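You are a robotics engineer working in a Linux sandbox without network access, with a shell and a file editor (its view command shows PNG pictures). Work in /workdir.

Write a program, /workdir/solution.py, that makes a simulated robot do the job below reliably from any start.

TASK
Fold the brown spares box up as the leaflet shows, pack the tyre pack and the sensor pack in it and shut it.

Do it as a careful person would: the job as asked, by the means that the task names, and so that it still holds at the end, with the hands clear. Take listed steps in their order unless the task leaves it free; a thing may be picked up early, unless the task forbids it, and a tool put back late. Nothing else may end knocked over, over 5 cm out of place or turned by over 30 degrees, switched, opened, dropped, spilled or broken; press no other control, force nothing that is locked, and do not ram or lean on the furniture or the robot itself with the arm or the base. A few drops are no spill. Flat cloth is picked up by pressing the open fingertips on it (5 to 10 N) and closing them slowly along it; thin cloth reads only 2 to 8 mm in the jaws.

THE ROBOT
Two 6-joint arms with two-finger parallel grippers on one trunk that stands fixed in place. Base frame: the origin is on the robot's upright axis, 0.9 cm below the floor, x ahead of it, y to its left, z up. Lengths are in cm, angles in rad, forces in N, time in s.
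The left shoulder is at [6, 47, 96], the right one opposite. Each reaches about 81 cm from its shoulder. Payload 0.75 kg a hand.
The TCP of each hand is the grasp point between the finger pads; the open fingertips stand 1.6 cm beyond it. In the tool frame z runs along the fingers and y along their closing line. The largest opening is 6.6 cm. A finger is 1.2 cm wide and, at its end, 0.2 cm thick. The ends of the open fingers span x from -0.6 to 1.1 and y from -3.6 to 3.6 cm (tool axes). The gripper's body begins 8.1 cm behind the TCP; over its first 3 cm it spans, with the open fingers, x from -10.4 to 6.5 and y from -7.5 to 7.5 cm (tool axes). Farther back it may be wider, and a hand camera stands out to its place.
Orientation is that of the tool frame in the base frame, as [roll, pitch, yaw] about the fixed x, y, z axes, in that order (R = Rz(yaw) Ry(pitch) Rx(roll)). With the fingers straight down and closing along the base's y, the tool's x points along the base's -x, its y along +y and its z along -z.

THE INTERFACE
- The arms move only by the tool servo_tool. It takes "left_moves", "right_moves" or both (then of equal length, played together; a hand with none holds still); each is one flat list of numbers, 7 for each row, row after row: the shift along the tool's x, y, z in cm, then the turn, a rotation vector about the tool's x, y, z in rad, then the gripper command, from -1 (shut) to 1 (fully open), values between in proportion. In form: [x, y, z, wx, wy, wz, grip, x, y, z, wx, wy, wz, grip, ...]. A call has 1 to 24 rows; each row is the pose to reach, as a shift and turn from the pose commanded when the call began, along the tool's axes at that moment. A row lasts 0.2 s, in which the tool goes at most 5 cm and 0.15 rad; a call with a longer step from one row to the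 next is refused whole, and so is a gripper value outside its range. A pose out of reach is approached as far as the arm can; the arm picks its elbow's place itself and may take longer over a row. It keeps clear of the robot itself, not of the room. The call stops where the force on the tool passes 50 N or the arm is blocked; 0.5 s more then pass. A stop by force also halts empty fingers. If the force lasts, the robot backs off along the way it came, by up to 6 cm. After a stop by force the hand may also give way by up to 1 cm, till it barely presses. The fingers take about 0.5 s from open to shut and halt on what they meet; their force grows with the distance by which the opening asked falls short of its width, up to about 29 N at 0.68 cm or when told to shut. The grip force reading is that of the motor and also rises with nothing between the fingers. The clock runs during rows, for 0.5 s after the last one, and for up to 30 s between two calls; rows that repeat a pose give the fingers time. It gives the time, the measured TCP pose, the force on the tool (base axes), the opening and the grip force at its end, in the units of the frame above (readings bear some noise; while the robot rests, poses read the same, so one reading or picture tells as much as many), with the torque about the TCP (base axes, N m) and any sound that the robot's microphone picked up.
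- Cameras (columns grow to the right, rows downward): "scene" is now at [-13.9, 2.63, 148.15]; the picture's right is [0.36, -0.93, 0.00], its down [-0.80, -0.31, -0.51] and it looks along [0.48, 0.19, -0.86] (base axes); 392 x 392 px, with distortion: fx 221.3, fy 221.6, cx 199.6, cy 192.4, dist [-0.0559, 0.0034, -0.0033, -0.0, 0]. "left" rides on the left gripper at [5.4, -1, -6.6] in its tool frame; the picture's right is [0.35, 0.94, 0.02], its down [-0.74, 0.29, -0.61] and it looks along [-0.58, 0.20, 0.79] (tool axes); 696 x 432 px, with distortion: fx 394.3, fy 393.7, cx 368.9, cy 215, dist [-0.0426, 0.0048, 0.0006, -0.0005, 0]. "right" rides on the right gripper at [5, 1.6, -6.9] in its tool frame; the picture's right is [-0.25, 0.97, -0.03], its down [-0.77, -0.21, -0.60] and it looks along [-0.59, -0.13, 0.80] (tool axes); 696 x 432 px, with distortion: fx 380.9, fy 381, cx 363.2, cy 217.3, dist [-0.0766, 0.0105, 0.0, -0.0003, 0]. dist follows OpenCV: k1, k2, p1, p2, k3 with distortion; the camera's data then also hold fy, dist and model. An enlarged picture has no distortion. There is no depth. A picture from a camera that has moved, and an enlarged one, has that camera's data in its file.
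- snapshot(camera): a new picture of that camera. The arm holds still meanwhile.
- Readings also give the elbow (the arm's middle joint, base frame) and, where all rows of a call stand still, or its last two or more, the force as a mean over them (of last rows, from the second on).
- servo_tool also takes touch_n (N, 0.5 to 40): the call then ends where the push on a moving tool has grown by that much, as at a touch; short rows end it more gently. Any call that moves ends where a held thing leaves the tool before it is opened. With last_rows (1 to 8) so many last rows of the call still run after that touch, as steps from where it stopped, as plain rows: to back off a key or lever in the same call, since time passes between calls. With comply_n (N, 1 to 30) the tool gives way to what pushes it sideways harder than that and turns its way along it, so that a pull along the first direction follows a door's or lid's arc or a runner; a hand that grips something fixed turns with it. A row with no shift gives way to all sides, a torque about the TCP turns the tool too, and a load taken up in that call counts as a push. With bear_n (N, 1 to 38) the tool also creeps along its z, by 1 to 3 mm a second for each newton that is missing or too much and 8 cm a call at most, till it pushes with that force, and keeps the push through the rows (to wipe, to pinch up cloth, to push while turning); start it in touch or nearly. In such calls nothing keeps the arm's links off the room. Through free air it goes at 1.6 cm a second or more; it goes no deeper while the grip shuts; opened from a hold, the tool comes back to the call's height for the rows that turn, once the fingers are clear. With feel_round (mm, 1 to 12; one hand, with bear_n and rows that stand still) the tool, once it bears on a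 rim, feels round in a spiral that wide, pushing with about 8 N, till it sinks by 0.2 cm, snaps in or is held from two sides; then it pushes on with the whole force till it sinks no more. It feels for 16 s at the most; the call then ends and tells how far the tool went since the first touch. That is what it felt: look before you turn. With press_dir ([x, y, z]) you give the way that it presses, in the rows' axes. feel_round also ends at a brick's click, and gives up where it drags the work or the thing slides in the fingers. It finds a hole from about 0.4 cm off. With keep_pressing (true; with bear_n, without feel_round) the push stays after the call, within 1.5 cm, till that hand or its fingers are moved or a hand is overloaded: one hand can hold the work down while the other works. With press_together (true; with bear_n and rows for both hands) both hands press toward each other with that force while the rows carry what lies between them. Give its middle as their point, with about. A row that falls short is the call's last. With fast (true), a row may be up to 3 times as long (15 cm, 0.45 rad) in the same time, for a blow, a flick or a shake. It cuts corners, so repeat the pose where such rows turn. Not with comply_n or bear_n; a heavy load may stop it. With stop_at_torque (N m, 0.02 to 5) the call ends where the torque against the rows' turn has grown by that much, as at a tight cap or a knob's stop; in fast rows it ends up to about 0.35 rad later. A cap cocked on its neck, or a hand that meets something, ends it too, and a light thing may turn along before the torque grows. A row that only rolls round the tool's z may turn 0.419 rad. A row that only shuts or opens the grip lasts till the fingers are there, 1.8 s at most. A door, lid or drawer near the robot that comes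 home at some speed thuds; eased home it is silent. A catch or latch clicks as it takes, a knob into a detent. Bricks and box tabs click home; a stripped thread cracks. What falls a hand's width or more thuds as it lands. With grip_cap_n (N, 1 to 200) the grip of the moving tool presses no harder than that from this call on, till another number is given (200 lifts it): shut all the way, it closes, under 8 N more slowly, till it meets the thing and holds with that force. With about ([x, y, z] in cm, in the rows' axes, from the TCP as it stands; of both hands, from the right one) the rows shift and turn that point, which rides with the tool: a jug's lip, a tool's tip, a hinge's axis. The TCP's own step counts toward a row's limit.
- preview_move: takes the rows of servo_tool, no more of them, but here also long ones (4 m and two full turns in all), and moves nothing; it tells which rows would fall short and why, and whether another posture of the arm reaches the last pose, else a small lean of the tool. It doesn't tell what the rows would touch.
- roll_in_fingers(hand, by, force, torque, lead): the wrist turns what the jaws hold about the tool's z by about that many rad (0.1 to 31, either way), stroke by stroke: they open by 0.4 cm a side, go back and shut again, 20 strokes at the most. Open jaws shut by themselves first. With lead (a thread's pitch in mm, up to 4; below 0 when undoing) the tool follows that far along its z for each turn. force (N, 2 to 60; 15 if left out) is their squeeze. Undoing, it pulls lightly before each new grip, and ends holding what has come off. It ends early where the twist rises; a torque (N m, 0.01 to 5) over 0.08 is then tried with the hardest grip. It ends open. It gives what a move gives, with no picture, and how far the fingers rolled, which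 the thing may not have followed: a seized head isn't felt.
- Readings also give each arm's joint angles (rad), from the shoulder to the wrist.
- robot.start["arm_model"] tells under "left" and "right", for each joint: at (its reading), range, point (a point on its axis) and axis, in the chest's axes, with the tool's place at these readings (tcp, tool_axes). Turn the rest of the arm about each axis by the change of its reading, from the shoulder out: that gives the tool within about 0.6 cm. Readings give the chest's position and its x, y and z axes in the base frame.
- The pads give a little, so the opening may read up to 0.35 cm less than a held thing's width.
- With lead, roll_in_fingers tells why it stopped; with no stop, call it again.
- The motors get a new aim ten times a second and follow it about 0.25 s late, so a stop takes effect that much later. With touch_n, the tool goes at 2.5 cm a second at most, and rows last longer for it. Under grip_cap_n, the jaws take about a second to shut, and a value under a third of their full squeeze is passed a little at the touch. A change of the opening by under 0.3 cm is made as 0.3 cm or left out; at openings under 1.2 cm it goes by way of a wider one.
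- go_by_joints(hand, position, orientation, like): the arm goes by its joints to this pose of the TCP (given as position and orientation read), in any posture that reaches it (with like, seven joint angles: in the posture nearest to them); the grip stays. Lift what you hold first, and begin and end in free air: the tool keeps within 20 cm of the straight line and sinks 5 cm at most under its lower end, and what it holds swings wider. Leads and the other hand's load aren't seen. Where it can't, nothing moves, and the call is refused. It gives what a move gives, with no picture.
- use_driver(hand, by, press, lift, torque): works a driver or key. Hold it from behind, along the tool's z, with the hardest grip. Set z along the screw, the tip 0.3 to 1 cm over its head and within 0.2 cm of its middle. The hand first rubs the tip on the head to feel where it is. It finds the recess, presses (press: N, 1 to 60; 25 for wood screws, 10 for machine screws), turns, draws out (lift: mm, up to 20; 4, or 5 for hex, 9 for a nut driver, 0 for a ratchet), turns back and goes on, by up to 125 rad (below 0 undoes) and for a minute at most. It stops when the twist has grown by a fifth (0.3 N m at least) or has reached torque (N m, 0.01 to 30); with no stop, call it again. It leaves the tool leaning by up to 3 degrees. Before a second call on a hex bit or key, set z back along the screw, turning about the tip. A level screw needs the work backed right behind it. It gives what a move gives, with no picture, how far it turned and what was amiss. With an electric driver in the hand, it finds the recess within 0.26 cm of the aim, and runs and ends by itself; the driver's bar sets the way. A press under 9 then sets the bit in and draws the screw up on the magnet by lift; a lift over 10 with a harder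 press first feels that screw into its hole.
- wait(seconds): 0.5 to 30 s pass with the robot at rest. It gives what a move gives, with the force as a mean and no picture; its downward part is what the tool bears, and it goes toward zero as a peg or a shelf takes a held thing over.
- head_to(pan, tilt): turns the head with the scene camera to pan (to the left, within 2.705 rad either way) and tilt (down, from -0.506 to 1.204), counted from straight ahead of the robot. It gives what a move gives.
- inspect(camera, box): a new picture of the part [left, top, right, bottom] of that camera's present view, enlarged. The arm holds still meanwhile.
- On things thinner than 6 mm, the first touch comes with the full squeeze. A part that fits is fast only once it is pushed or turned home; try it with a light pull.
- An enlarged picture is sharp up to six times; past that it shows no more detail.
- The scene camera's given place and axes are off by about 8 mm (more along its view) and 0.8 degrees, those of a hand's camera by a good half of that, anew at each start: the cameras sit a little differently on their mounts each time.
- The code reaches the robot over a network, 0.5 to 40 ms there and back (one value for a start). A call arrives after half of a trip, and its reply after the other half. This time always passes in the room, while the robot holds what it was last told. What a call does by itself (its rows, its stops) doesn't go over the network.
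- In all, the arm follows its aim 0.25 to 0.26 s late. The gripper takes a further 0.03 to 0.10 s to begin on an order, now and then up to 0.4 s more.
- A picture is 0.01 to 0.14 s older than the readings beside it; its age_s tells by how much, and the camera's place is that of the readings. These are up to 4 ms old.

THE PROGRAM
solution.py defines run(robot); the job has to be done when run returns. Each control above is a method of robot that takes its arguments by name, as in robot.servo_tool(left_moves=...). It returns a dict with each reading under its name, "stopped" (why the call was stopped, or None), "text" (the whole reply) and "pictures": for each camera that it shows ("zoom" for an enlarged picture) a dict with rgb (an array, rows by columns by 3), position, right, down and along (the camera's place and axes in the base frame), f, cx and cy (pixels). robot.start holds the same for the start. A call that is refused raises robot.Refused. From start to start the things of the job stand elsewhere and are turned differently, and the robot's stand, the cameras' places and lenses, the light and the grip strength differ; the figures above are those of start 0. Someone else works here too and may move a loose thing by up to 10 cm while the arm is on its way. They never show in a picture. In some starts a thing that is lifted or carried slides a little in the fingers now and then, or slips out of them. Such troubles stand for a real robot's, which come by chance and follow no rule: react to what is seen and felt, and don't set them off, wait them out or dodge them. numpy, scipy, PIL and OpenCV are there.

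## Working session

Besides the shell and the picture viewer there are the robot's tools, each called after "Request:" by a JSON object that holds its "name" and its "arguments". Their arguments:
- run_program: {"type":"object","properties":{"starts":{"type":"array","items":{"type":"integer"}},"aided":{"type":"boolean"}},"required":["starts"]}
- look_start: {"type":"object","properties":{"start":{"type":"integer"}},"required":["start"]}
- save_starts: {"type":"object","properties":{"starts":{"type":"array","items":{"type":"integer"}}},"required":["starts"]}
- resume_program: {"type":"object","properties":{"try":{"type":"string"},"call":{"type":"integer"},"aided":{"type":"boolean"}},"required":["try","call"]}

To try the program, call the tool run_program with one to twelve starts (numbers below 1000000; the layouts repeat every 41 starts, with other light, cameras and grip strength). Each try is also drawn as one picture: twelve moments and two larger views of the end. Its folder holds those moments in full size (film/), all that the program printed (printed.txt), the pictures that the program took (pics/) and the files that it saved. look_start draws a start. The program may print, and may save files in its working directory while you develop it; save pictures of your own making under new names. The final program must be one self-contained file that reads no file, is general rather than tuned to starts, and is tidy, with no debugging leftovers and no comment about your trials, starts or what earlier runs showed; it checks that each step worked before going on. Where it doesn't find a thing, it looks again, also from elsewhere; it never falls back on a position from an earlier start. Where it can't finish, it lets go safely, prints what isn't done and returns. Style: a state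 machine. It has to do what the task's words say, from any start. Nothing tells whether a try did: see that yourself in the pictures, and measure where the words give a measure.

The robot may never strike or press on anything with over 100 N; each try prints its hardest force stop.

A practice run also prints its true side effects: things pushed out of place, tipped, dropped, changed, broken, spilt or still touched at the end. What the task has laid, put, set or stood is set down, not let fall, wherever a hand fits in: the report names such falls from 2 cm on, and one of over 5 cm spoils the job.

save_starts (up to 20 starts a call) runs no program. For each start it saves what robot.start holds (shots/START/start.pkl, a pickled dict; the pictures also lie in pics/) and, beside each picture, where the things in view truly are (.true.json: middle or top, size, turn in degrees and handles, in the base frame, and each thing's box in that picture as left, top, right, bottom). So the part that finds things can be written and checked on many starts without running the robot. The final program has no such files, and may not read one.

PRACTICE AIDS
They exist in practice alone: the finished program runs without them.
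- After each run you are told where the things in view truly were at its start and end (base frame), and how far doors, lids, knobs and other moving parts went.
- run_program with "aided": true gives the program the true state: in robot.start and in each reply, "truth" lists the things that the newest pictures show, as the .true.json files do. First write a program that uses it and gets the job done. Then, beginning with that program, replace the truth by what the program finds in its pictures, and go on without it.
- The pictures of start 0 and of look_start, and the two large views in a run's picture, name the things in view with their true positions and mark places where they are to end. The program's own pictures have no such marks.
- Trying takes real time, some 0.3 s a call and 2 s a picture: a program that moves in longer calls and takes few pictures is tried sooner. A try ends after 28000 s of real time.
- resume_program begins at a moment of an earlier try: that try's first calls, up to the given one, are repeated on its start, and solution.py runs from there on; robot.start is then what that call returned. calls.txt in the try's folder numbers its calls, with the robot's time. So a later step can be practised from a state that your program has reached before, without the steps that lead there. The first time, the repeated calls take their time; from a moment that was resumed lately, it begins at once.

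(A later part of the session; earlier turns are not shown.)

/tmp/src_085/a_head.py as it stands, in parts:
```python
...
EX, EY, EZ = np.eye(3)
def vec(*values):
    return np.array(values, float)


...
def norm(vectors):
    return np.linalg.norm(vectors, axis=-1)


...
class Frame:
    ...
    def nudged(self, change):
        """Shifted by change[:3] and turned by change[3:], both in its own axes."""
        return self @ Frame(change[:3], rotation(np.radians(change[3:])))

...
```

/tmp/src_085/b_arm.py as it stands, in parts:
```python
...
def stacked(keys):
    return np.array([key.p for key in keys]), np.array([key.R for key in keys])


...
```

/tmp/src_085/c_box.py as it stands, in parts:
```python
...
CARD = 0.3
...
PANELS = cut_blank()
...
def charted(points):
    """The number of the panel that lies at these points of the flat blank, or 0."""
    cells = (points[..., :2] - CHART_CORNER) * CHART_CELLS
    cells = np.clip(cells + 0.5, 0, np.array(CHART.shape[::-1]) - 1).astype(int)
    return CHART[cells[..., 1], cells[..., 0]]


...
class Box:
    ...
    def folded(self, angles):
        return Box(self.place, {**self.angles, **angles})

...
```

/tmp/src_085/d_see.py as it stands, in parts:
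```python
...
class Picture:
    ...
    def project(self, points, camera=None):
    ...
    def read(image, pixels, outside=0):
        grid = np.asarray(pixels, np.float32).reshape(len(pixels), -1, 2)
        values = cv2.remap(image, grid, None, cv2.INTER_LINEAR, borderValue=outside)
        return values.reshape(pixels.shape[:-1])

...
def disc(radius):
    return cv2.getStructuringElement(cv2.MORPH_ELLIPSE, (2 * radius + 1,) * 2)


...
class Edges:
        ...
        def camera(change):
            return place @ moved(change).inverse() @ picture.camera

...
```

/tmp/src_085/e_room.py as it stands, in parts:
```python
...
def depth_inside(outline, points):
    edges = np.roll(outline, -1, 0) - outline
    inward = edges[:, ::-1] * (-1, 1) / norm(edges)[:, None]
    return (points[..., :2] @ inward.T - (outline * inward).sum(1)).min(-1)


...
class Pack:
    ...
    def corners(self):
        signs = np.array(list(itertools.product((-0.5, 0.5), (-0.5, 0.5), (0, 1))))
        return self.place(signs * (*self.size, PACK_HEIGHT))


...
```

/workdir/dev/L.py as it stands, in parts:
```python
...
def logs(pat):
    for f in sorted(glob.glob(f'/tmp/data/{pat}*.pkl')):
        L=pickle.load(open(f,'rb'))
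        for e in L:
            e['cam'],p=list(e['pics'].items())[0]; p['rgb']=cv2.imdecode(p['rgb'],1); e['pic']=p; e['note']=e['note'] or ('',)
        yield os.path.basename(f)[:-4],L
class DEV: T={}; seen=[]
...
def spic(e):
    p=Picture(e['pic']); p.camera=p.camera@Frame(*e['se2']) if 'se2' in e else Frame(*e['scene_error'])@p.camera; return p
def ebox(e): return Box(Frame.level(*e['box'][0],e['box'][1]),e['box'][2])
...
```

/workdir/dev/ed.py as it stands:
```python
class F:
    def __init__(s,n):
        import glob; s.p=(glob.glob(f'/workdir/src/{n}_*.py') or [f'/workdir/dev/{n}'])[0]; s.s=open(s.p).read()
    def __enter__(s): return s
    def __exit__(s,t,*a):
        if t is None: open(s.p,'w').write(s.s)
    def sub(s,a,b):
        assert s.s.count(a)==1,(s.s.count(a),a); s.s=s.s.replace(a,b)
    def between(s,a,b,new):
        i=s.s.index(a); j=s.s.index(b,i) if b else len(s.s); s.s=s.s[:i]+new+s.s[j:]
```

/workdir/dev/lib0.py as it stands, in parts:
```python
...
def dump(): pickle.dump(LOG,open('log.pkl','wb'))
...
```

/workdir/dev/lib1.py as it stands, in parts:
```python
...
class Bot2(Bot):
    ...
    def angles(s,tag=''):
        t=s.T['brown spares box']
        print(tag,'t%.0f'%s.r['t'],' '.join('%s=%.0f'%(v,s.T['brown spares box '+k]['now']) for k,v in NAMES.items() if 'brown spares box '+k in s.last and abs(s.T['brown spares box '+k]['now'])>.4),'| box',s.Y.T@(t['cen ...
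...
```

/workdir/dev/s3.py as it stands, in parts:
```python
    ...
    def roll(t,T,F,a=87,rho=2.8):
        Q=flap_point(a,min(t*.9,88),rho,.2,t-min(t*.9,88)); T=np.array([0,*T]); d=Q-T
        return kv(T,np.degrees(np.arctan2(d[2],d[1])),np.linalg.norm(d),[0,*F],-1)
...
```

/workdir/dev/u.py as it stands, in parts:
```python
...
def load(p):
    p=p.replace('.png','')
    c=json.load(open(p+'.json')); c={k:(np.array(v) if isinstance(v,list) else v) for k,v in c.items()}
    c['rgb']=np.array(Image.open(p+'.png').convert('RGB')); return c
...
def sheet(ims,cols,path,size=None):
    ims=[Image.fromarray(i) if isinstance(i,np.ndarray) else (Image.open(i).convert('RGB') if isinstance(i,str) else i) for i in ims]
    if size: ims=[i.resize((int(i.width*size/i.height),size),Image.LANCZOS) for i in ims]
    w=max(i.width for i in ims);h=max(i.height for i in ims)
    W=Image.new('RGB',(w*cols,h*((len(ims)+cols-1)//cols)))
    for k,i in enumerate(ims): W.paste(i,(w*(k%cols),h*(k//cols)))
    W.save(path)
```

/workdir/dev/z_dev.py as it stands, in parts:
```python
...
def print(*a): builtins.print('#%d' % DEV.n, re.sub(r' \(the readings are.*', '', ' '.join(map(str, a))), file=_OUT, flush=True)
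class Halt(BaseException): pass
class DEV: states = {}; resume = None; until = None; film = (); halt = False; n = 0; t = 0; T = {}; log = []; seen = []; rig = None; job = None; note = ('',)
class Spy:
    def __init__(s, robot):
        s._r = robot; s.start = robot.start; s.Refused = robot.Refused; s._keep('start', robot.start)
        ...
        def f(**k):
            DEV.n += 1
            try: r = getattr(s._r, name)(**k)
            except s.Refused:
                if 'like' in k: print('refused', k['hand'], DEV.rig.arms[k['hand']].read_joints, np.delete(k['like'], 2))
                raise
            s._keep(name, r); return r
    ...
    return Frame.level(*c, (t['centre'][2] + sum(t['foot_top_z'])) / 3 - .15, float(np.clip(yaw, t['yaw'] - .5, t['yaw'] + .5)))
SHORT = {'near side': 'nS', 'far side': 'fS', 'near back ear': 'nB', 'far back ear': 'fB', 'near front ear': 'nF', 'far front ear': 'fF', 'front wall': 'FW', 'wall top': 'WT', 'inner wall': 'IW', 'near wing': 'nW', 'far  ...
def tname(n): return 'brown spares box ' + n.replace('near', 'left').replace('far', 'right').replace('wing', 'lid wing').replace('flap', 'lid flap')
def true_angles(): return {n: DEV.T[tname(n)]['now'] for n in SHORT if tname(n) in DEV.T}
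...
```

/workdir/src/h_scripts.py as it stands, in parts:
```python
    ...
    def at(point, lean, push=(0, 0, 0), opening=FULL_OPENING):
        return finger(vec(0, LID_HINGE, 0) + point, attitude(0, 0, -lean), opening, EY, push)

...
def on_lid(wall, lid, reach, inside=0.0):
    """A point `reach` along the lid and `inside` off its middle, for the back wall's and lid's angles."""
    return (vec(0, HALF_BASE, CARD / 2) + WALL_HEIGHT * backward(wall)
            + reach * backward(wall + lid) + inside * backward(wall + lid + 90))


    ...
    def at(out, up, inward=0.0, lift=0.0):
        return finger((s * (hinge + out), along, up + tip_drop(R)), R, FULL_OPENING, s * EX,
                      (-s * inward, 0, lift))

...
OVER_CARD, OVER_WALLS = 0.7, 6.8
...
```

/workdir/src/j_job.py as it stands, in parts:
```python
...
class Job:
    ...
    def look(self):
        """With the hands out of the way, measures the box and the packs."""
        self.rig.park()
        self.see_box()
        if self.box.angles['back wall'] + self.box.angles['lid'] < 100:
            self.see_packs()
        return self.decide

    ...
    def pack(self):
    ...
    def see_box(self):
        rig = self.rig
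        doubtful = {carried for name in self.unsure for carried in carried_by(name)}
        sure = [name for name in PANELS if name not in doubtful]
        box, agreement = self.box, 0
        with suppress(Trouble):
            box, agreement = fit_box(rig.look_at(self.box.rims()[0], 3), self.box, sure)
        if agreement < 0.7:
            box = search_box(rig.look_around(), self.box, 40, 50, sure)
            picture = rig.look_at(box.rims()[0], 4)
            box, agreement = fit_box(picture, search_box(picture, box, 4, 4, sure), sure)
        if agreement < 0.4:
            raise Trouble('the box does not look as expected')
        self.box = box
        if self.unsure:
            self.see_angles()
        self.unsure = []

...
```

```bash
cd /workdir && python3 - <<'EOF'
import sys; sys.path.insert(0,'dev')
from ed import F
with F('h') as f:
    f.sub("""    for laid, tilt, taken in itertools.product((0, 180), (22, 10, 0, 35), (0, 180)):
""","""    tilts = (22, 10, 0, 35) + (40, -45) * (lift < OVER_WALLS)
    for laid, tilt, taken in itertools.product((0, 180), tilts, (0, 180)):
""")
with F('j') as f:
    f.sub("""        in_the_way = [name for name, pack in outside.items()
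                      if depth_inside(self.work_area, pack.corners()).max() > -1]
""","""        borne = np.interp(self.tries['clear'], (2, 5), (-1, 1.5))
        in_the_way = [name for name, pack in outside.items()
                      if depth_inside(self.work_area, pack.corners()).max() > borne]
""")
EOF
cat src/d_see.py; cat dev/L.py
```

```text
# ---------------------------------------------------------------- seeing

PLATFORM_EDGE, PLATFORM_TOP = 17.7, 83.0
CAMERA_DOUBT = vec(0.8, 0.8, 1.3, 0.8, 0.8, 0.8)


class Picture:
    """A picture with its lens and its camera's frame (x right, y down, z ahead)."""

    def __init__(self, data):
        axes = np.stack([data['right'], data['down'], data['along']], 1)
        self.camera = Frame(vec(*data['position']), rotation(rotvec(axes)))
        self.focal = vec(data['f'], data.get('fy', data['f']))
        self.centre = vec(data['cx'], data['cy'])
        self.distortion = vec(*data.get('dist', np.zeros(5)))
        self.rgb = cv2.GaussianBlur(np.asarray(data['rgb'], np.float32), (0, 0), 0.7)
        red, green, blue = np.moveaxis(np.log(self.rgb + 6), -1, 0)
        self.redness, self.blueness, self.light = red - green, blue - green, (red + green) / 2
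        # Glare bleaches the card, so what is very bright counts as warm, too.
        glare = np.clip((self.rgb[..., 1] - 195) / 40, 0, 1)
        self.warmth = self.redness - 0.35 * self.blueness + 0.15 * glare
        self.covered = np.zeros(red.shape, np.float32)

    def project(self, points, camera=None):
        local = (camera or self.camera).local(points)
        flat = local[..., :2] / np.maximum(local[..., 2:], 0.5)
        k1, k2, p1, p2, _ = self.distortion
        x, y = np.moveaxis(np.clip(flat, -1.4, 1.4), -1, 0)
        r2 = np.minimum(x * x + y * y, 2)
        skew = np.stack([2 * p1 * x * y + p2 * (r2 + 2 * x * x),
                         p1 * (r2 + 2 * y * y) + 2 * p2 * x * y], -1)
        return (flat * (1 + k1 * r2 + k2 * r2 * r2)[..., None] + skew) * self.focal + self.centre

    def edge_axes(self, points, out):
        """For points on edges: their pixels, and unit steps along the edges and out across them."""
        pixels, directions = self.project(points), np.cross(out, points - self.camera.p)
        along = self.project(points + 0.05 * directions / norm(directions)[:, None]) - pixels
        along /= norm(along)[:, None] + 1e-9
        normals = along[:, ::-1] * (1, -1)
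        outward = (normals * (self.project(points + 0.05 * out) - pixels)).sum(1)
        return pixels, along, normals * np.sign(outward)[:, None]

    def on_level(self, pixels, height):
        """The points at this height that the pixels show."""
        flat = (np.asarray(pixels, float) - self.centre) / self.focal
        flat = cv2.undistortPoints(flat.reshape(-1, 1, 2), np.eye(3), self.distortion)[:, 0]
        rays = np.c_[flat, np.ones(len(flat))] @ self.camera.R.T
        return self.camera.p + rays * (height - self.camera.p[2]) / rays[:, 2:]

    @staticmethod
    def read(image, pixels, outside=0):
        grid = np.asarray(pixels, np.float32).reshape(len(pixels), -1, 2)
        values = cv2.remap(image, grid, None, cv2.INTER_LINEAR, borderValue=outside)
        return values.reshape(pixels.shape[:-1])

    def shows(self, points):
        """Whether points are in the picture, and hidden by neither the platform nor the fingers."""
        eye = self.camera.p
        part = (PLATFORM_TOP - points[..., 2]) / max(eye[2] - points[..., 2].max(), 1)
        behind = points[..., 0] + np.minimum(part * (eye[0] - points[..., 0]), 0) < PLATFORM_EDGE + 1
        return ~behind & (self.read(self.covered, self.project(points), outside=1) < 0.01)

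    def cover(self, corners, margin):
        hull = cv2.convexHull(np.clip(self.project(corners), -5000, 5000).astype(np.int32))
        cv2.fillPoly(self.covered, [hull], 1)
        cv2.polylines(self.covered, [hull], True, 1, 2 * margin)


def level_grid(x_range, y_range, height, cell):
    x, y = np.meshgrid(np.arange(*x_range, cell), np.arange(*y_range, cell), indexing='ij')
    return np.stack([x, y, np.full(x.shape, height)], -1)


def disc(radius):
    return cv2.getStructuringElement(cv2.MORPH_ELLIPSE, (2 * radius + 1,) * 2)


def search_place(picture, image, outline_at, place, reach, swing, cell=0.4):
    """The place, within a reach and a swing, where the image drops most across an outline."""
    x, y, z = place.p
    eye, radius = picture.camera.p, 46
    span = reach + radius
    grid = level_grid((x - span, x + span), (y - span, y + span), z, cell)
    seen = cv2.erode(picture.shows(grid).astype(np.uint8), disc(3))
    plan = cv2.GaussianBlur(picture.read(image, picture.project(grid)), (0, 0), 1.2)
    slope = np.stack(np.gradient(plan), -1) * seen[..., None]
    slope = cv2.GaussianBlur(slope / (norm(slope)[..., None] + 0.03), (0, 0), 1).astype(np.float32)
    size, matches = int(2 * radius / cell), []
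    for yaw in place.yaw + np.arange(-swing, swing + 1, 2):
        points, out = outline_at(Frame.level(x, y, z, yaw))
        rays = np.stack([points, points + 0.2 * out]) - eye
        on, off = (eye + rays * (z - eye[2]) / rays[..., 2:])[..., :2]
        cells = np.clip(np.round((on - (x, y) + radius) / cell).astype(int), 0, size - 1)
        stencil = np.zeros((size, size, 2), np.float32)
        np.add.at(stencil, tuple(cells.T), (on - off) / norm(on - off)[:, None] / len(on))
        _, score, _, (j, i) = cv2.minMaxLoc(cv2.matchTemplate(slope, stencil, cv2.TM_CCORR))
        matches.append((score, x + i * cell - reach, y + j * cell - reach, z, yaw))
    return Frame.level(*max(matches)[1:])


def search_box(picture, box, reach, swing, names=PANELS):
    return box.at(search_place(picture, picture.warmth,
                               lambda place: box.at(place).silhouette(picture.camera.p, names),
                               box.place, reach, swing))


class Edges:
    """Where a picture shows the card to end, within some pixels of where its edges should be.

    A step in warmth marks an edge, as does a big step in `image` close by. `image` tells its exact place.
    """

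    def __init__(self, picture, image, points, out, within):
        seen = picture.shows(points)
        points, out = points[seen], out[seen]
        if len(points) < 30:
            raise Trouble('too little of the box is in view')
        pixels, along, normals = picture.edge_axes(points, out)
        steps = np.arange(-within - 2, within + 2.1, 0.5)
        lines = pixels[:, None] + normals[:, None] * steps[:, None]

        def drop_in(values, span):
            return np.mean([picture.read(values, lines + (aside * along - span * normals)[:, None])
                            - picture.read(values, lines + (aside * along + span * normals)[:, None])
                            for aside in (-1.5, 0, 1.5)], 0)

        drop, rows = drop_in(image, 1.25), np.arange(len(points))
        marked = np.maximum(drop_in(picture.warmth, 2.5), drop_in(picture.warmth, 6)) > 0.07
        marked |= (drop > 0.15) & (within <= 10)
        peak = 1 + (drop * marked * (1 - 0.4 * abs(steps) / within))[:, 1:-1].argmax(1)
        before, top, after = (drop[rows, peak + k] for k in (-1, 0, 1))
        offsets = steps[peak] + np.clip((before - after) / (before - 2 * top + after - 1e-9), -1, 1) / 4
        found = marked[rows, peak] & (top > 0.05)
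        self.picture, self.expected = picture, len(points)
        self.points, self.normals = points[found], normals[found]
        self.pixels = (pixels + normals * offsets[:, None])[found]

    def misses(self, camera):
        return ((self.picture.project(self.points, camera) - self.pixels) * self.normals).sum(1)

    def agreement(self, camera):
        """The share of the expected edges that were found where they belong."""
        return (abs(self.misses(camera)) < 1.5).sum() / self.expected


def fit_box(picture, box, names=PANELS):
    """The box placed exactly on its outline in the picture, and how well they agree."""
    for within in (8, 4, 3):
        edges = Edges(picture, picture.warmth, *box.silhouette(picture.camera.p, names), within)
        place = box.place

        def moved(change):
            return place.nudged(vec(change[0], change[1], 0, 0, 0, change[2]))

        def camera(change):
            return place @ moved(change).inverse() @ picture.camera

        fit = least_squares(lambda change: np.r_[edges.misses(camera(change)), change],
                            np.zeros(3), loss='cauchy', f_scale=within / 4)
        box = box.at(moved(fit.x))
    return box, edges.agreement(camera(fit.x))


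def fit_camera(picture, place, ranges):
    """Moves the picture's camera to where a flat blank at this place looks as it does.

    Gives the edges' agreement and the information that they hold on the camera's pose.
    """
    given, points = picture.camera, place(TOP_EDGES[0])
    out = np.cross(TOP_EDGES[1] @ place.R.T, given.p - points)
    out, red = out / norm(out)[:, None], picture.rgb[..., 0] / 255
    for within in ranges:
        edges, camera = Edges(picture, red, points, out, within), picture.camera

        def misses(change):
            moved = camera.nudged(change)
            return np.r_[edges.misses(moved), 0.1 * within * given.change_to(moved) / CAMERA_DOUBT]

        fit = least_squares(misses, np.zeros(6), loss='cauchy', f_scale=within / 5)
        picture.camera = camera.nudged(fit.x)
    return edges.agreement(picture.camera), fit.jac.T @ fit.jac


def locate_camera(picture, blank):
    """Finds the true pose of a picture's camera from the flat blank, and gives the information on it."""
    given, fits = picture.camera, []
    for lift, reach in ((0, 8), (0, 0), (-2.5, 6), (2.5, 6)):
        picture.camera = replace(given, p=given.p + lift * EZ)
        if reach:
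            apparent = search_box(picture, blank, reach, swing=8)
            picture.camera = blank.place @ apparent.place.inverse() @ picture.camera
        with suppress(Trouble):
            fit_camera(picture, blank.place, (28, 18, 10))
            fits.append((*fit_camera(picture, blank.place, (6, 3, 2)), picture.camera))
            if fits[-1][0] > 0.9:
                break
    agreement, information, picture.camera = max(fits, key=lambda fit: fit[0], default=(0, None, given))
    if agreement < 0.75:
        raise Trouble('the blank is not clear in the picture')
    return information


# loads the program's sources for offline work
import sys,glob,pickle,json,os,time,types
sys.path.insert(0,'/workdir/dev')
from u import load,sheet
for _f in sorted(glob.glob('/workdir/src/[a-y]_*.py')): exec(compile(open(_f).read(),_f,'exec'))
np.set_printoptions(precision=2,suppress=True,linewidth=170)
if os.path.exists('/tmp/a.png'): os.remove('/tmp/a.png')
def draw(pic,*sets,scale=1):
    im=np.clip(pic.rgb*(1-.3*pic.covered[...,None]*vec(0,1,1)),0,255).astype(np.uint8); im=cv2.resize(im,None,fx=scale,fy=scale,interpolation=cv2.INTER_CUBIC)
    for P,c in zip(sets,[(255,0,0),(0,0,255),(255,255,0),(0,255,255),(255,0,255)]):
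        for x in pic.project(P): cv2.circle(im,tuple(np.clip(((x+.5)*scale-.5)*8,-9999,99999).round().astype(int).tolist()),7,c,-1,cv2.LINE_AA,3)
    return im
def truth(i):
    T={}
    for f in glob.glob(f'/workdir/shots/{i}/pics/*.true.json'):
        for t in json.load(open(f))['things']: T[t['name']]=t
    return T
def tplace(t,dz=None): return Frame.level(*t['centre'][:2],t['foot_top_z'][0],t['yaw'])
def logs(pat):
    for f in sorted(glob.glob(f'/tmp/data/{pat}*.pkl')):
        L=pickle.load(open(f,'rb'))
        for e in L:
            e['cam'],p=list(e['pics'].items())[0]; p['rgb']=cv2.imdecode(p['rgb'],1); e['pic']=p; e['note']=e['note'] or ('',)
        yield os.path.basename(f)[:-4],L
class DEV: T={}; seen=[]
_s=open('/workdir/dev/z_dev.py').read(); exec(_s[_s.index('def true_place'):_s.index('_run =')])
def tp(e): DEV.T=e['T']; DEV.seen=e['seen']; return true_place()
def fake(e,cal=False):
    r=dict(e['readings']); r['pictures']={e['cam']:e['pic']}
    rig=Rig(types.SimpleNamespace(start=r,snapshot=lambda **k:r,Refused=KeyError))
    if cal:
        for h,a in rig.arms.items(): a.zero_errors,a.camera_error=e['cal'][h]
    return rig
def spic(e):
    p=Picture(e['pic']); p.camera=p.camera@Frame(*e['se2']) if 'se2' in e else Frame(*e['scene_error'])@p.camera; return p
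def ebox(e): return Box(Frame.level(*e['box'][0],e['box'][1]),e['box'][2])
def state(run,n):
    d=pickle.loads(pickle.load(open(f'/tmp/data/{run}.st','rb'))[n])
    return Room(*d['room'][:2],Frame(*d['room'][2])),Box(Frame(*d['box'][0]),d['box'][1]),{n:Pack(Frame(*f),z) for n,(f,z) in d['packs'].items()},d
```

```bash
cd /workdir/dev && cat > a0.py <<'EOF'
from L import *
D=[]
for run,L in logs('092'):
    for i,e in enumerate(L):
        if e['note'][0]=='see_angles':
            prev=L[i-1]; T=dict(e['T']); seen=set(e['seen'])|set(prev['seen']); j=i+1
            while j<len(L) and L[j]['note'][0] in('extra','see_packs'): T=L[j]['T']; seen|=set(L[j]['seen']); j+=1
            DEV.T=T; D.append(dict(run=run,e=e,whole=prev,true=true_angles(),fresh=[n for n in SHORT if tname(n) in seen]))
pickle.dump(D,open('/tmp/angles.pkl','wb')); print(len(D),Counter(d['run'] for d in D))
ims=[]
for d in D:
    if d['run']=='092_start7':
        im=np.asarray(d['e']['pic']['rgb']).copy(); cv2.putText(im,d['e']['note'][1],(5,15),0,.5,(255,0,0),1); ims.append(im)
print(len(ims)); import inspect; print(inspect.signature(sheet))
sheet([ims[i] for i in (0,2,4,6,8,10,11,13,14,16,17,18)],4)
EOF
python3 a0.py; cat u.py | head -20
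```

```text
157 Counter({'092_start4': 22, '092_start7': 21, '092_start11': 20, '092_start3': 19, '092_start53': 19, '092_start8': 19, '092_start1': 16, '092_start9': 14, '092_start13': 7})
21
(ims, cols, path, size=None)
import json, numpy as np, cv2
from PIL import Image
def load(p):
    p=p.replace('.png','')
    c=json.load(open(p+'.json')); c={k:(np.array(v) if isinstance(v,list) else v) for k,v in c.items()}
    c['rgb']=np.array(Image.open(p+'.png').convert('RGB')); return c
def proj(c,P):
    P=np.asarray(P,float); d=P-c['position']
    x=d@c['right']; y=d@c['down']; z=d@c['along']; x=x/z; y=y/z
    if 'dist' in c:
        k1,k2,p1,p2,k3=c['dist']; r2=x*x+y*y; f=1+k1*r2+k2*r2*r2+k3*r2**3
        x,y=x*f+2*p1*x*y+p2*(r2+2*x*x), y*f+p1*(r2+2*y*y)+2*p2*x*y
    return np.stack([c['f']*x+c['cx'],c.get('fy',c['f'])*y+c['cy']],-1)
def topview(c,x0,x1,y0,y1,z,s,o=(0,0),yaw=0):
    X,Y=np.meshgrid(np.arange(x1,x0,-1/s),np.arange(y1,y0,-1/s),indexing='ij')
    cs,sn=np.cos(yaw),np.sin(yaw)
    P=np.stack([o[0]+cs*X-sn*Y,o[1]+sn*X+cs*Y,np.full_like(X,z)],-1)
    uv=proj(c,P).astype(np.float32)
    return cv2.remap(c['rgb'],uv[...,0],uv[...,1],cv2.INTER_CUBIC)
def sheet(ims,cols,path,size=None):Traceback (most recent call last):
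  File "/workdir/dev/a0.py", line 15, in <module>
    sheet([ims[i] for i in (0,2,4,6,8,10,11,13,14,16,17,18)],4)
    ~~~~~^^^^^^^^^^^^^^^^^^^^^^^^^^^^^^^^^^^^^^^^^^^^^^^^^^^^^^
TypeError: sheet() missing 1 required positional argument: 'path'
```

```bash
cd /workdir/dev && sed -i "s/17,18)\],4)/17,18)],4,'\/tmp\/a.png')/" a0.py && python3 a0.py >/dev/null
```

```text
(no output)
```

View /tmp/a.png

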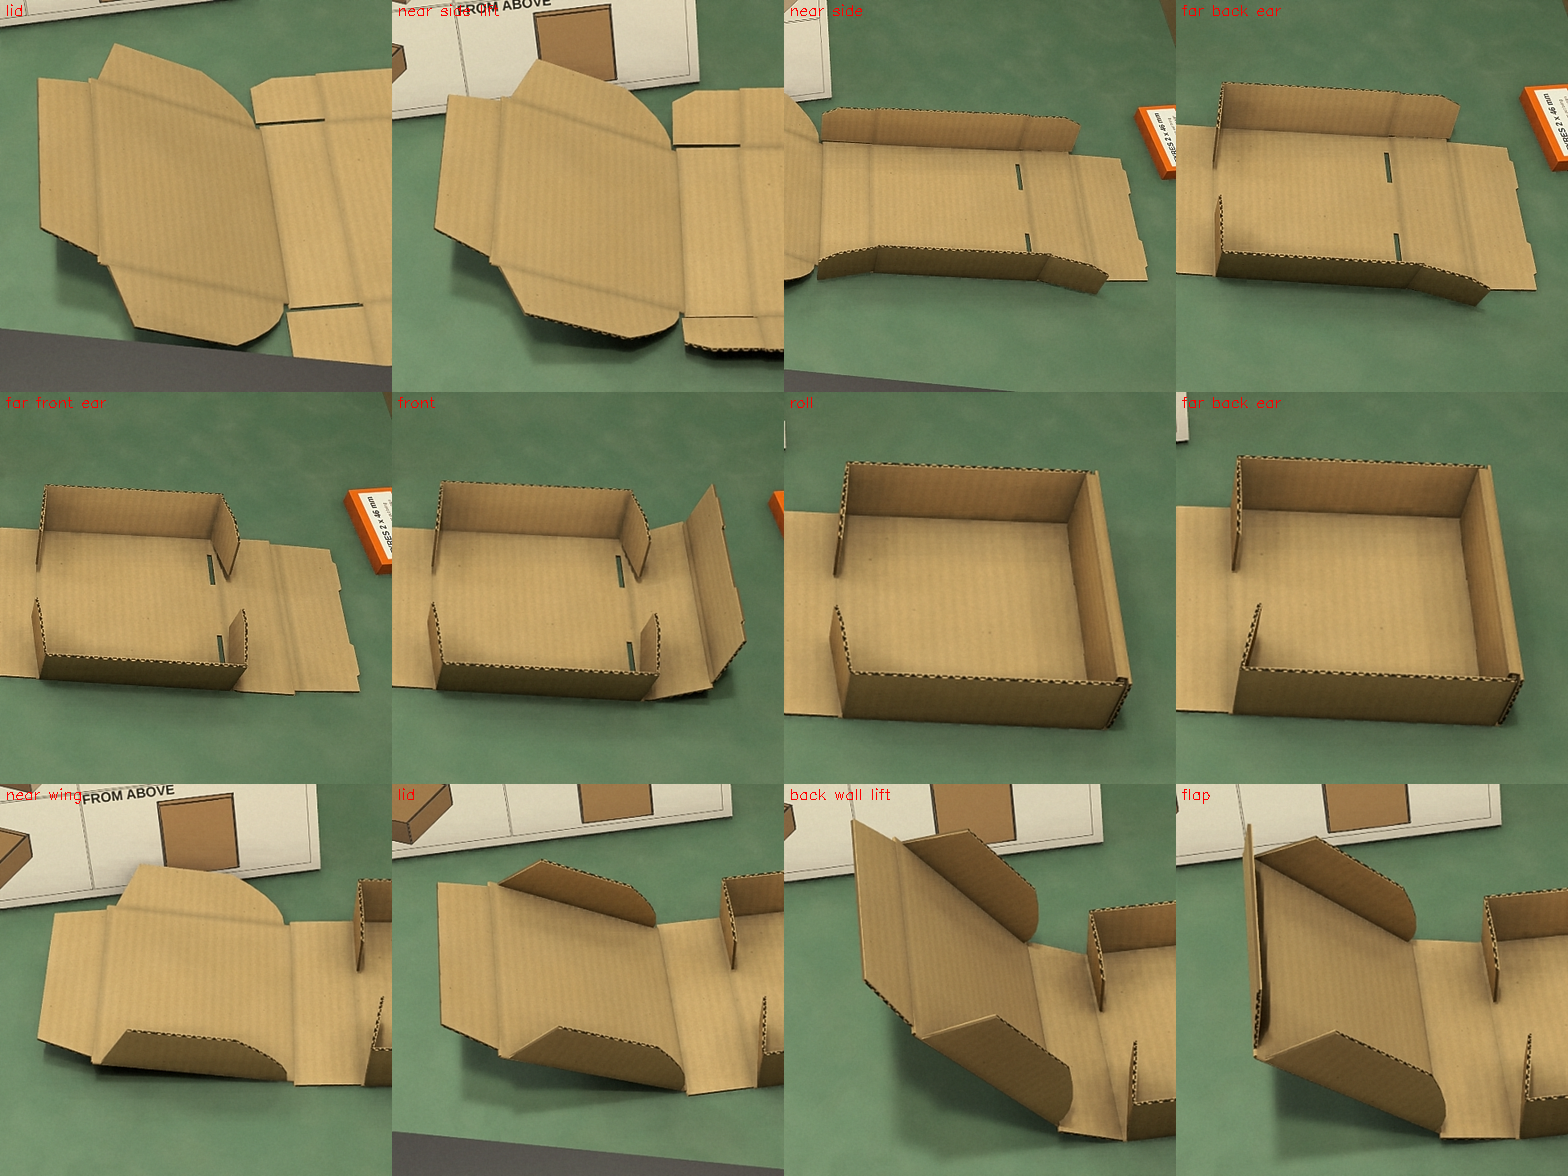

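```bash
cd /workdir/dev && cat > a1.py <<'EOF'
from L import *
D=pickle.load(open('/tmp/angles.pkl','rb'))
ims=[]
for run,name,k in (('092_start53','far front ear',0),('092_start9','roll',0),('092_start3','back wall',0),('092_start11','shut',0),('092_start8','far wing',0),('092_start4','front',0)):
    d=[d for d in D if d['run']==run and d['e']['note'][1]==name][k]; p=spic(d['e'])
    sp=cv2.morphologyEx(p.light,cv2.MORPH_BLACKHAT,disc(2)); sp=cv2.GaussianBlur(sp,(0,0),1.2)
    ims+=[np.asarray(d['e']['pic']['rgb']),np.repeat(np.clip(sp/.2*255,0,255).astype(np.uint8)[...,None],3,2)]
sheet(ims,4,'/tmp/a.png')
EOF
python3 a1.py
```

```text
(no output)
```

View /tmp/a.png

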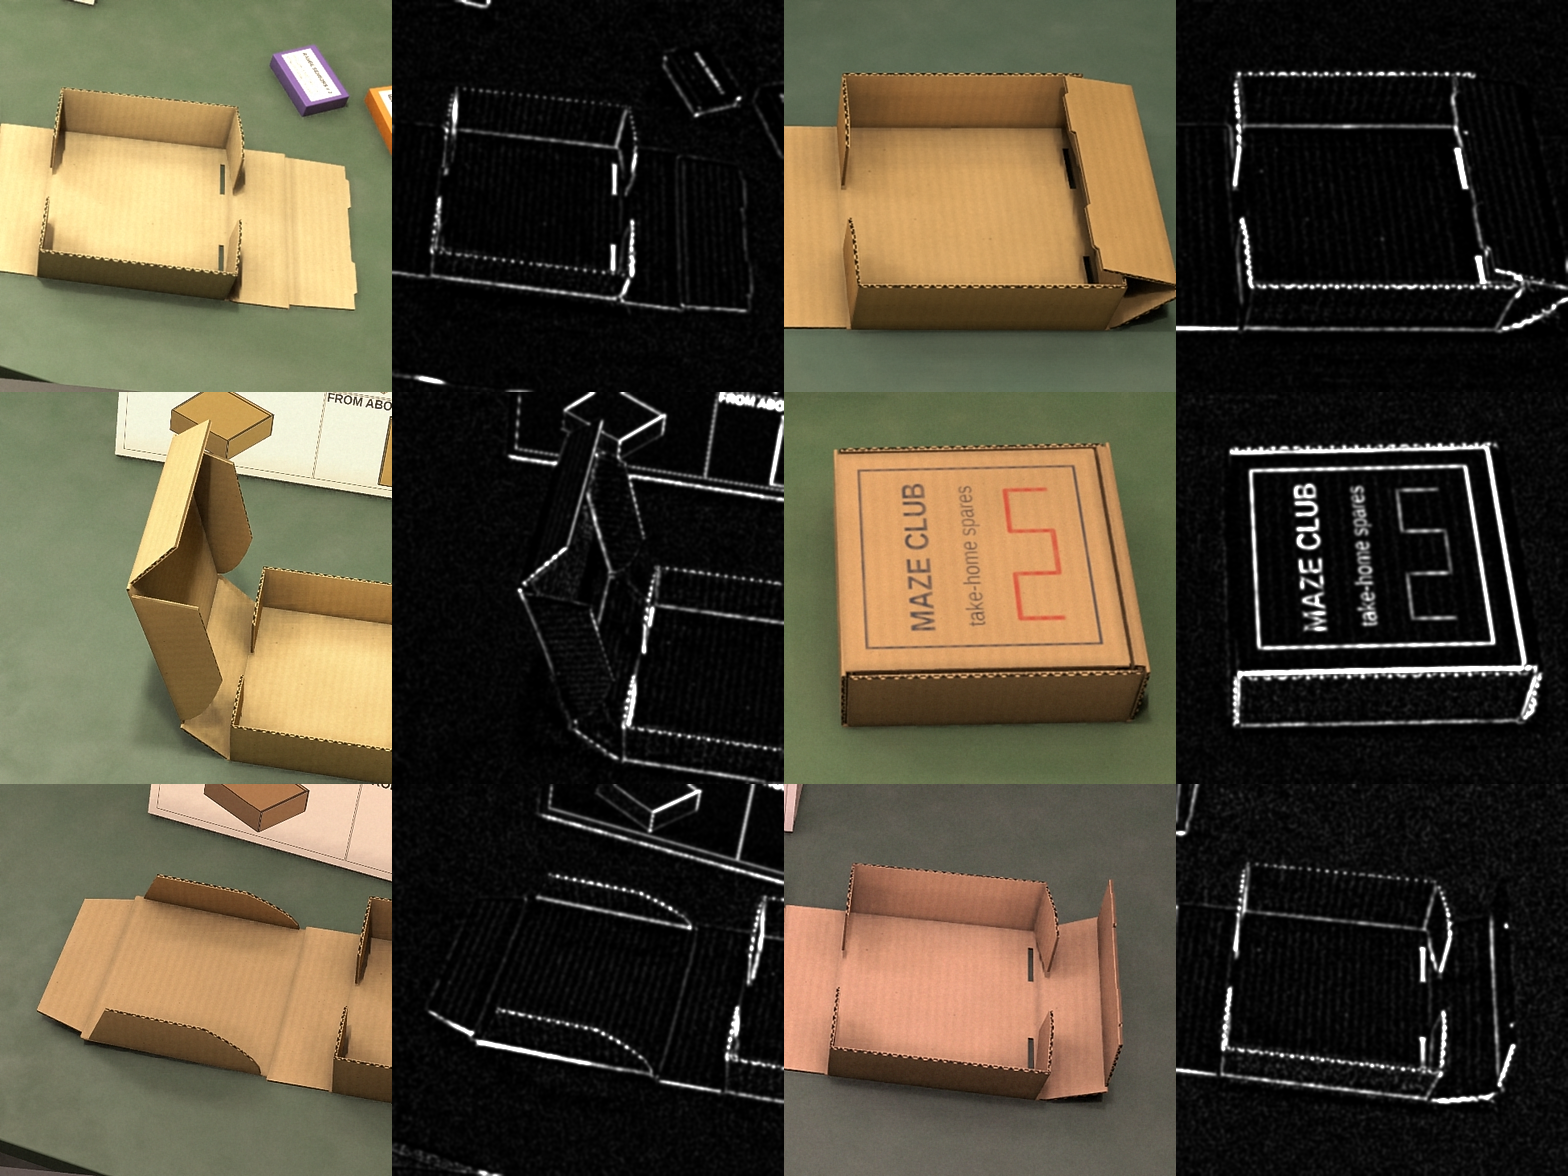

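```bash
cd /workdir/dev && cat > a2.py <<'EOF'
def closed_outlines(spacing=0.8):
    """Short strokes round every panel, with the number of each one's panel and whether it is on its crease."""
    strokes, owners, creased = [], [], []
    for number, panel in enumerate(PANELS.values()):
        for index, (a, b) in enumerate(zip(np.roll(panel.outline, 1, 0), panel.outline) if panel.parent else ()):
            points = np.linspace(a, b, int(norm(b - a) / spacing) + 2)
            strokes += zip(points, points[1:])
            owners += [number] * (len(points) - 1)
            creased += [index == 0] * (len(points) - 1)
    return np.array(strokes), np.array(owners), np.array(creased)
STROKES, OWNERS, CREASED = closed_outlines()
CORNERS = np.array([np.resize(np.r_[p.outline - CARD / 2 * EZ, p.outline + CARD / 2 * EZ], (24, 3)) for p in PANELS.values()])
class K: sat=.03; c=.3; wl=.3; ws=1; wr=.03; thick=3; sw=.02; prior=1.; crease=25

class Likeness:
    def __init__(self, picture, blur, card):
        self.picture = picture
        def slope(image):
            return np.stack(np.gradient(image), -1)
        def blurred(image, s=blur):
            return cv2.GaussianBlur(image.astype(np.float32), (0, 0), s)
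        warmth = blurred(picture.warmth, .8)
        rise = slope(warmth)
        rise /= norm(rise)[..., None] + K.sw
        outline = -np.gradient(rise[..., 0], axis=0) - np.gradient(rise[..., 1], axis=1)
        table = np.percentile(warmth, 30)
        self.inside = blurred(K.ws * outline + K.wr * np.clip(4 * ((warmth - table) / (card - table) - .5), -1, 1))
        edge = norm(slope(picture.light)) + norm(slope(warmth))
        edge = blurred(edge, 1)
        edge = np.maximum(edge - np.median(edge), 0)
        self.on_line = blurred(K.wl * (edge / (edge + K.sat) - K.c))

    def masks(self, box):
        picture, eye = self.picture, self.picture.camera.p
        origins, turns = stacked([box.frames[name] for name in PANELS])
        area, lines = np.zeros((2, *self.inside.shape), np.uint8)
        for corners in picture.project(origins[:, None] + CORNERS @ np.swapaxes(turns, 1, 2)):
            cv2.fillConvexPoly(area, cv2.convexHull(np.round(16 * corners).astype(np.int32)), 1, shift=4)
        shown = ~CREASED | (abs(vec(*box.angles.values())) > K.crease)[OWNERS]
        strokes = (origins[OWNERS, None] + STROKES @ np.swapaxes(turns, 1, 2)[OWNERS])[shown]
        starts = (eye - origins)[:, None] @ turns
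        rays = (strokes.mean(1) - eye) @ turns
        parts = (CARD / 2 - starts[..., 2:]) / (rays[..., 2:] + 1e-9)
        met = (charted(starts + parts * rays) == np.arange(1, len(PANELS) + 1)[:, None]) & (parts[..., 0] < .996)
        cv2.polylines(lines, np.round(16 * picture.project(strokes[~met.any(0)])).astype(np.int32), False, 1, K.thick, shift=4)
        return area, lines

    def __call__(self, box):
        area, lines = self.masks(box)
        return self.inside.ravel() @ area.ravel() + self.on_line.ravel() @ lines.ravel()
EOF
cat > a3.py <<'EOF'
from L import *
exec(open('a2.py').read())
D=pickle.load(open('/tmp/angles.pkl','rb'))
d=[d for d in D if d['run']=='092_start3' and d['e']['note'][1]=='back wall'][0]
ims=[]
for e in (d['e'],d['whole']):
    p=spic(e); b=ebox(d['e']).folded(d['true']); cc=e['cc']['scene']; lk=Likeness(p,1,cc[0]-.35*cc[1])
    t=time.time()
    for i in range(50): lk(b.folded({}))
    print((time.time()-t)/50)
    a,l=lk.masks(b); im=np.asarray(e['pic']['rgb']).copy(); im[l>0]=im[l>0]//2+vec(0,0,127).astype(np.uint8)
    g=lambda x:np.repeat(np.clip(128+x,0,255).astype(np.uint8)[...,None],3,2)
    ims+=[im,g(lk.inside*600),g(lk.on_line*700)]
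sheet(ims,3,'/tmp/a.png')
import cProfile,pstats
cProfile.run('for i in range(100): lk(b.folded({}))','/tmp/p'); pstats.Stats('/tmp/p').sort_stats('tottime').print_stats(7)
EOF
python3 a3.py | cut -c1-130 | grep -v '^$' | tail -14
```

```text
0.0017484045028686524
0.00175689697265625
Mon Jan  4 13:19:20 2027    /tmp/p
         294603 function calls in 0.260 seconds
   Ordered by: internal time
   List reduced from 72 to 7 due to restriction <7>
   ncalls  tottime  percall  cumtime  percall filename:lineno(function)
      100    0.029    0.000    0.114    0.001 <string>:33(masks)
      100    0.025    0.000    0.025    0.000 {polylines}
      100    0.016    0.000    0.023    0.000 /workdir/src/c_box.py:84(charted)
     1500    0.012    0.000    0.070    0.000 /workdir/src/a_head.py:61(about)
```

View /tmp/a.png

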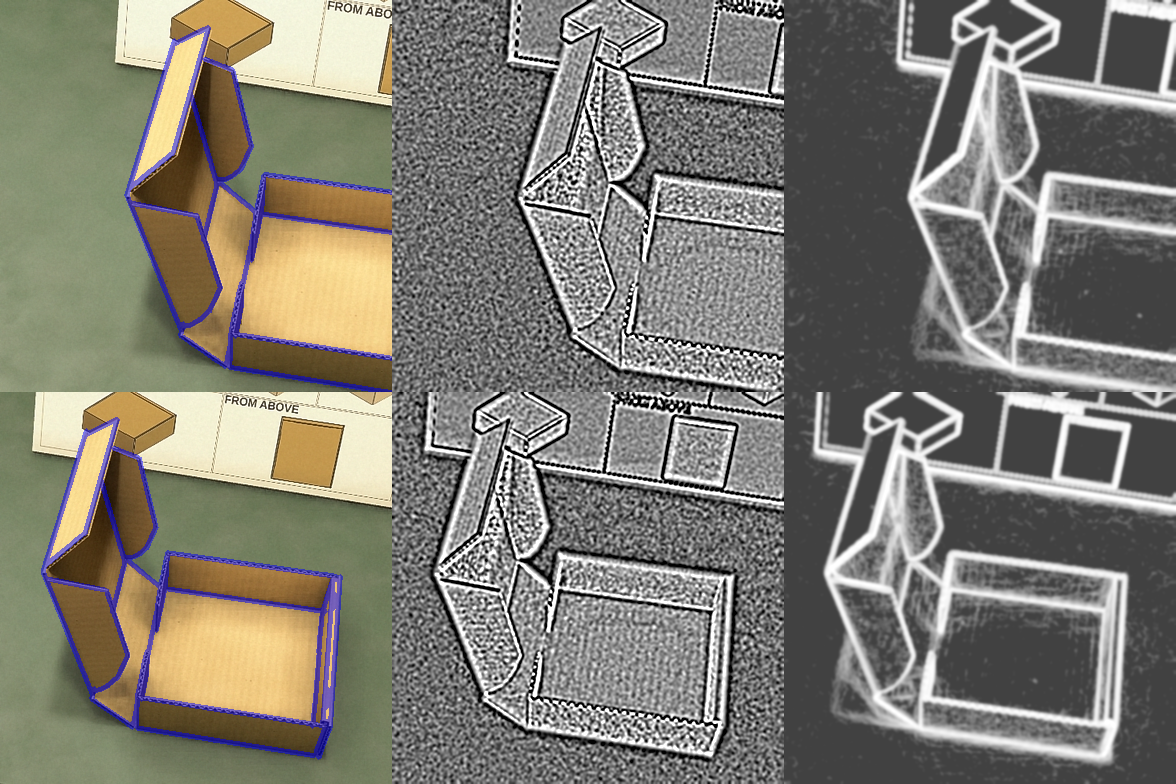

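```bash
cd /workdir/dev && cat >> a2.py <<'EOF'

CREASES = list(PANELS)[1:]
CHAINED = [('back wall', 'lid'), ('lid', 'flap'), ('front wall', 'wall top'), ('wall top', 'inner wall')]
LONG_LEVERS = {'back wall': 0.4, 'lid': 0.5, 'front wall': 0.7}

def ways_to_vary(names):
    ways = [{name: LONG_LEVERS.get(name, 1)} for name in names]
    ways += [{first: 1, second: -1.15} for first, second in CHAINED if first in names]
    return [lambda box, by, way=way: box.folded({n: np.clip(box.angles[n] + by * rate, -40, 150) for n, rate in way.items()}) for way in ways]
SHIFTS = [lambda box, by, way=way: box.at(box.place.nudged(by * way)) for way in (vec(.08,0,0,0,0,0), vec(0,.08,0,0,0,0), vec(0,0,0,0,0,.3))]

def fit_folds(picture, guesses, unsure, card):
    stages = [(Likeness(picture, blur, card), ways, steps) for blur, ways, steps in (
        (3, ways_to_vary(unsure), np.arange(-48, 49, 6)),
        (2, ways_to_vary(CREASES) + SHIFTS, (-20, -12, -7, -3, 3, 7, 12, 20)),
        (.8, ways_to_vary(CREASES) + SHIFTS, (-3, -1.5, -.7, .7, 1.5, 3)))]
    def climb(box, guess, likeness, ways, steps):
        def score(box):
            return likeness(box) - K.prior * sum(np.log1p(((box.angles[n] - guess.angles[n]) / 6) ** 2) for n in CREASES)
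        best = score(box)
        for vary in 2 * ways:
            for other in [vary(box, by) for by in steps]:
                value = score(other)
                if value > best: best, box = value, other
        return best, box
    fits = [(*climb(climb(g, g, *stages[0])[1], g, *stages[1]), g) for g in guesses]
    K.last=[f[0] for f in fits]
    _, box, guess = max(fits, key=lambda f: f[0])
    return climb(box, guess, *stages[2])[1]
EOF
cat > a4.py <<'EOF'
import os; os.environ['OMP_NUM_THREADS']='1'; os.environ['OPENBLAS_NUM_THREADS']='1'
from L import *
cv2.setNumThreads(1)
exec(open('a2.py').read())
D=pickle.load(open('/tmp/angles.pkl','rb')); K.which='whole'; K.every=1; K.both=True; K.fail=False; K.lim=5
exec(' '.join(sys.argv[1:]))
def one(i):
    d=D[i]; e=d['e']; prev=D[i-1] if i and D[i-1]['run']==d['run'] else None
    g=ebox(e); before=g.folded(prev['true'] if prev else dict.fromkeys(PANELS,0))
    if K.fail:
        if not prev: return i,{},[0,0]
        g=g.at(ebox(prev['e']).place); before=before.at(g.place); d=prev
    p=spic(d[K.which]); cc=e['cc']['scene']
    b=fit_folds(p,[g,before][:1+K.both],e['note'][3],cc[0]-.35*cc[1])
    return i,{n:(b.angles[n],d['true'][n]) for n in d['fresh']},K.last
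if __name__=='__main__':
    from multiprocessing import Pool
    t=time.time(); E={}
    for i,r,sc in Pool(2).map(one,range(0,len(D),K.every)):
        bad=['%s=%.0f(%.0f)'%(SHORT[n],a,t_) for n,(a,t_) in r.items() if abs(a-t_)>K.lim]
        if bad: print(i,D[i]['run'][4:],D[i]['e']['note'][1],*bad,np.round(sc))
        for n,(a,t_) in r.items(): E.setdefault((SHORT[n],int(t_>45)),[]).append(a-t_)
    print(' '.join('%s%s:%+.1f±%.1f'%(k[0],'_^'[k[1]],np.median(v),np.percentile(abs(v-np.median(v)),90)) for k,v in sorted(E.items())),'%.0fs'%(time.time()-t))
EOF
python3 a4.py "K.every=3"
```

```text
3 start1 far side WT=9(-0) IW=-11(-0) [2581. 2580.]
9 start1 front wall lift WT=9(0) [2497. 2494.]
12 start1 near back ear nF=97(90) fF=97(90) [2917. 2917.]
15 start1 near wing nF=96(90) fF=97(90) nW=-4(1) [2865. 2873.]
18 start11 near side lift nW=12(18) [2377. 2373.]
27 start11 roll nF=97(90) fF=97(90) [2521. 2499.]
30 start11 near back ear nF=97(90) [2725. 2725.]
33 start11 flap nF=97(90) WT=69(76) IW=108(103) FL=66(56) [3245. 3218.]
39 start13 far side FW=6(0) WT=-8(-0) FL=-5(1) [2347. 2344.]
45 start3 near side lift nW=5(14) [2392. 2391.]
51 start3 far front ear nW=6(13) [2351. 2283.]
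54 start3 roll fF=96(90) [2743. 2499.]
57 start3 lid fF=96(90) WT=86(80) IW=92(99) [2916. 2905.]
60 start3 back wall nF=96(90) fF=97(90) IW=92(98) [3797. 3775.]
72 start4 front WT=59(66) IW=9(0) [2529. 2433.]
75 start4 roll nF=97(90) fF=98(90) [2731. 2717.]
78 start4 near back ear nF=97(90) fF=99(90) FL=9(1) [2713. 2712.]
81 start4 flap nF=97(90) fF=100(90) [3274. 3278.]
87 start53 far side nF=7(0) fF=-16(-7) FW=11(0) WT=20(-0) IW=-36(-0) [2467. 2464.]
90 start53 far back ear nW=9(16) [2391. 2302.]
93 start53 front wall lift FW=14(21) IW=13(-0) nW=8(16) [2307. 2306.]
96 start53 near wing nF=97(90) fF=99(90) [2607. 2601.]
99 start53 back wall lift nF=98(90) fF=99(90) WT=74(81) [3172. 3157.]
102 start53 shut nF=96(90) WT=105(82) FL=67(87) [4541. 3929.]
105 start7 near side lift nS=26(31) [2455. 2451.]
114 start7 roll nF=96(90) fF=101(90) [2699. 2674.]
117 start7 near wing nF=97(90) fF=100(90) [2648. 2615.]
123 start7 shut WT=104(82) IW=89(98) FL=78(88) [4186. 3095.]
126 start8 near side lift nS=26(31) nW=9(17) [2415. 2422.]
135 start8 roll nF=97(90) fF=107(90) WT=78(84) IW=105(96) [2821. 2573.]
153 start9 front WT=54(64) IW=12(0) [2604. 2562.]
156 start9 roll nF=99(86) fF=102(85) [2948. 2967.]
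BW_:-0.5±0.4 FL_:+0.0±3.5 FL^:+0.2±15.1 FW_:+0.1±5.0 FW^:-0.5±1.0 IW_:+0.1±11.3 IW^:-2.6±6.6 LID_:-0.0±1.6 WT_:-0.7±8.7 WT^:+0.7±10.3 fB_:-2.2±2.2 fB^:+0.0±0.0 fF_:+0.7±2.3 fF^:+7.7±9.3 fW_:+3.8±2.1 fW^:+1.1±1.8 nB_:+2.9±0.0 nB^:+0.9±0.1 nF_:+0.0±2.4 nF^:+6.3±5.8 nS_:-0.0±5.4 nS^:-0.8±1.2 nW_:-3.3±4.0 nW^:+0.8±1.6 54s
```

```bash
cd /workdir/dev && sed -i 's|K.prior \* sum(np.log1p(((box.angles\[n\] - guess.angles\[n\]) / 6) \*\* 2) for n in CREASES)|sum((K.prior if n in unsure else K.firm) * np.log1p(((box.angles[n] - guess.angles[n]) / 6) ** 2) for n in CREASES)|; s/prior=1.;/prior=2.; firm=10;/' a2.py && for k in "K.wl=.3" "K.wl=.1" "K.wl=.1;K.which='e'" "K.wl=.2;K.thick=1"; do echo "== $k"; python3 a4.py "K.every=3;K.both=False;K.lim=9;$k"; done
```

```text
== K.wl=.3
33 start11 flap FL=66(56) [3219.]
81 start4 flap FL=71(56) [3261.]
102 start53 shut WT=99(82) FL=74(87) [4412.]
156 start9 roll fF=98(85) WT=20(56) IW=94(59) [2905.]
BW_:-0.4±0.9 FL_:-0.0±2.4 FL^:+1.5±14.1 FW_:+0.1±2.4 FW^:+0.0±1.0 IW_:+0.0±1.7 IW^:-0.7±2.9 LID_:-0.1±1.7 WT_:+0.0±1.1 WT^:-0.4±3.8 fB_:-0.8±1.5 fB^:+0.7±0.0 fF_:+0.3±1.2 fF^:+0.8±7.7 fW_:+1.4±2.3 fW^:+0.8±1.0 nB_:+1.4±0.0 nB^:+0.9±0.1 nF_:+0.0±1.5 nF^:+0.0±3.7 nS_:-0.8±4.7 nS^:-1.0±1.4 nW_:-3.0±4.7 nW^:+0.7±0.9 34s
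== K.wl=.1
156 start9 roll WT=28(56) IW=86(59) [2211.]
BW_:-0.5±0.4 FL_:+0.0±1.5 FL^:+0.1±6.0 FW_:-0.2±2.0 FW^:+0.2±0.8 IW_:+0.0±1.0 IW^:-0.6±2.5 LID_:+0.7±2.2 WT_:+0.0±0.8 WT^:-0.0±2.4 fB_:-0.8±0.8 fB^:+0.7±0.0 fF_:+0.0±1.2 fF^:+0.0±6.3 fW_:+0.7±1.4 fW^:+0.8±1.4 nB_:+2.9±0.0 nB^:-0.2±0.2 nF_:+0.0±1.5 nF^:+0.0±3.5 nS_:+0.0±5.4 nS^:-0.7±1.1 nW_:-3.0±4.3 nW^:+0.7±1.0 34s
== K.wl=.1;K.which='e'
156 start9 roll WT=39(56) IW=74(59) [3764.]
BW_:+1.2±1.6 FL_:+0.0±2.2 FL^:-0.1±4.7 FW_:-0.3±2.0 FW^:+0.0±0.6 IW_:+0.0±1.0 IW^:+0.0±6.6 LID_:+0.2±2.5 WT_:+0.0±0.8 WT^:+0.0±5.1 fB_:-1.1±1.1 fB^:+0.7±0.0 fF_:+0.3±2.0 fF^:+0.0±5.7 fW_:+0.0±1.8 fW^:+0.7±0.8 nB_:+1.4±0.0 nB^:+1.6±0.2 nF_:+0.0±0.9 nF^:+0.0±4.9 nS_:+0.7±3.7 nS^:-0.7±1.2 nW_:+0.0±4.2 nW^:+0.4±1.2 33s
== K.wl=.2;K.thick=1
45 start3 near side lift nW=4(14) [1822.]
96 start53 near wing nW=55(95) [1839.]
156 start9 roll WT=36(56) IW=78(59) [2030.]
BW_:-0.9±0.3 FL_:+0.1±1.3 FL^:-1.2±1.3 FW_:-0.5±2.1 FW^:+0.5±1.0 IW_:-0.3±1.2 IW^:-0.6±2.4 LID_:+0.7±2.1 WT_:+0.0±1.5 WT^:-0.4±2.2 fB_:-1.5±0.0 fB^:+0.7±0.0 fF_:+0.0±1.5 fF^:+0.0±6.3 fW_:+0.7±0.8 fW^:+0.8±1.5 nB_:+2.9±0.0 nB^:-1.0±1.0 nF_:+0.0±1.6 nF^:+0.0±2.8 nS_:+0.3±5.7 nS^:-0.7±2.8 nW_:-3.0±3.9 nW^:+0.0±4.7 31s
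```

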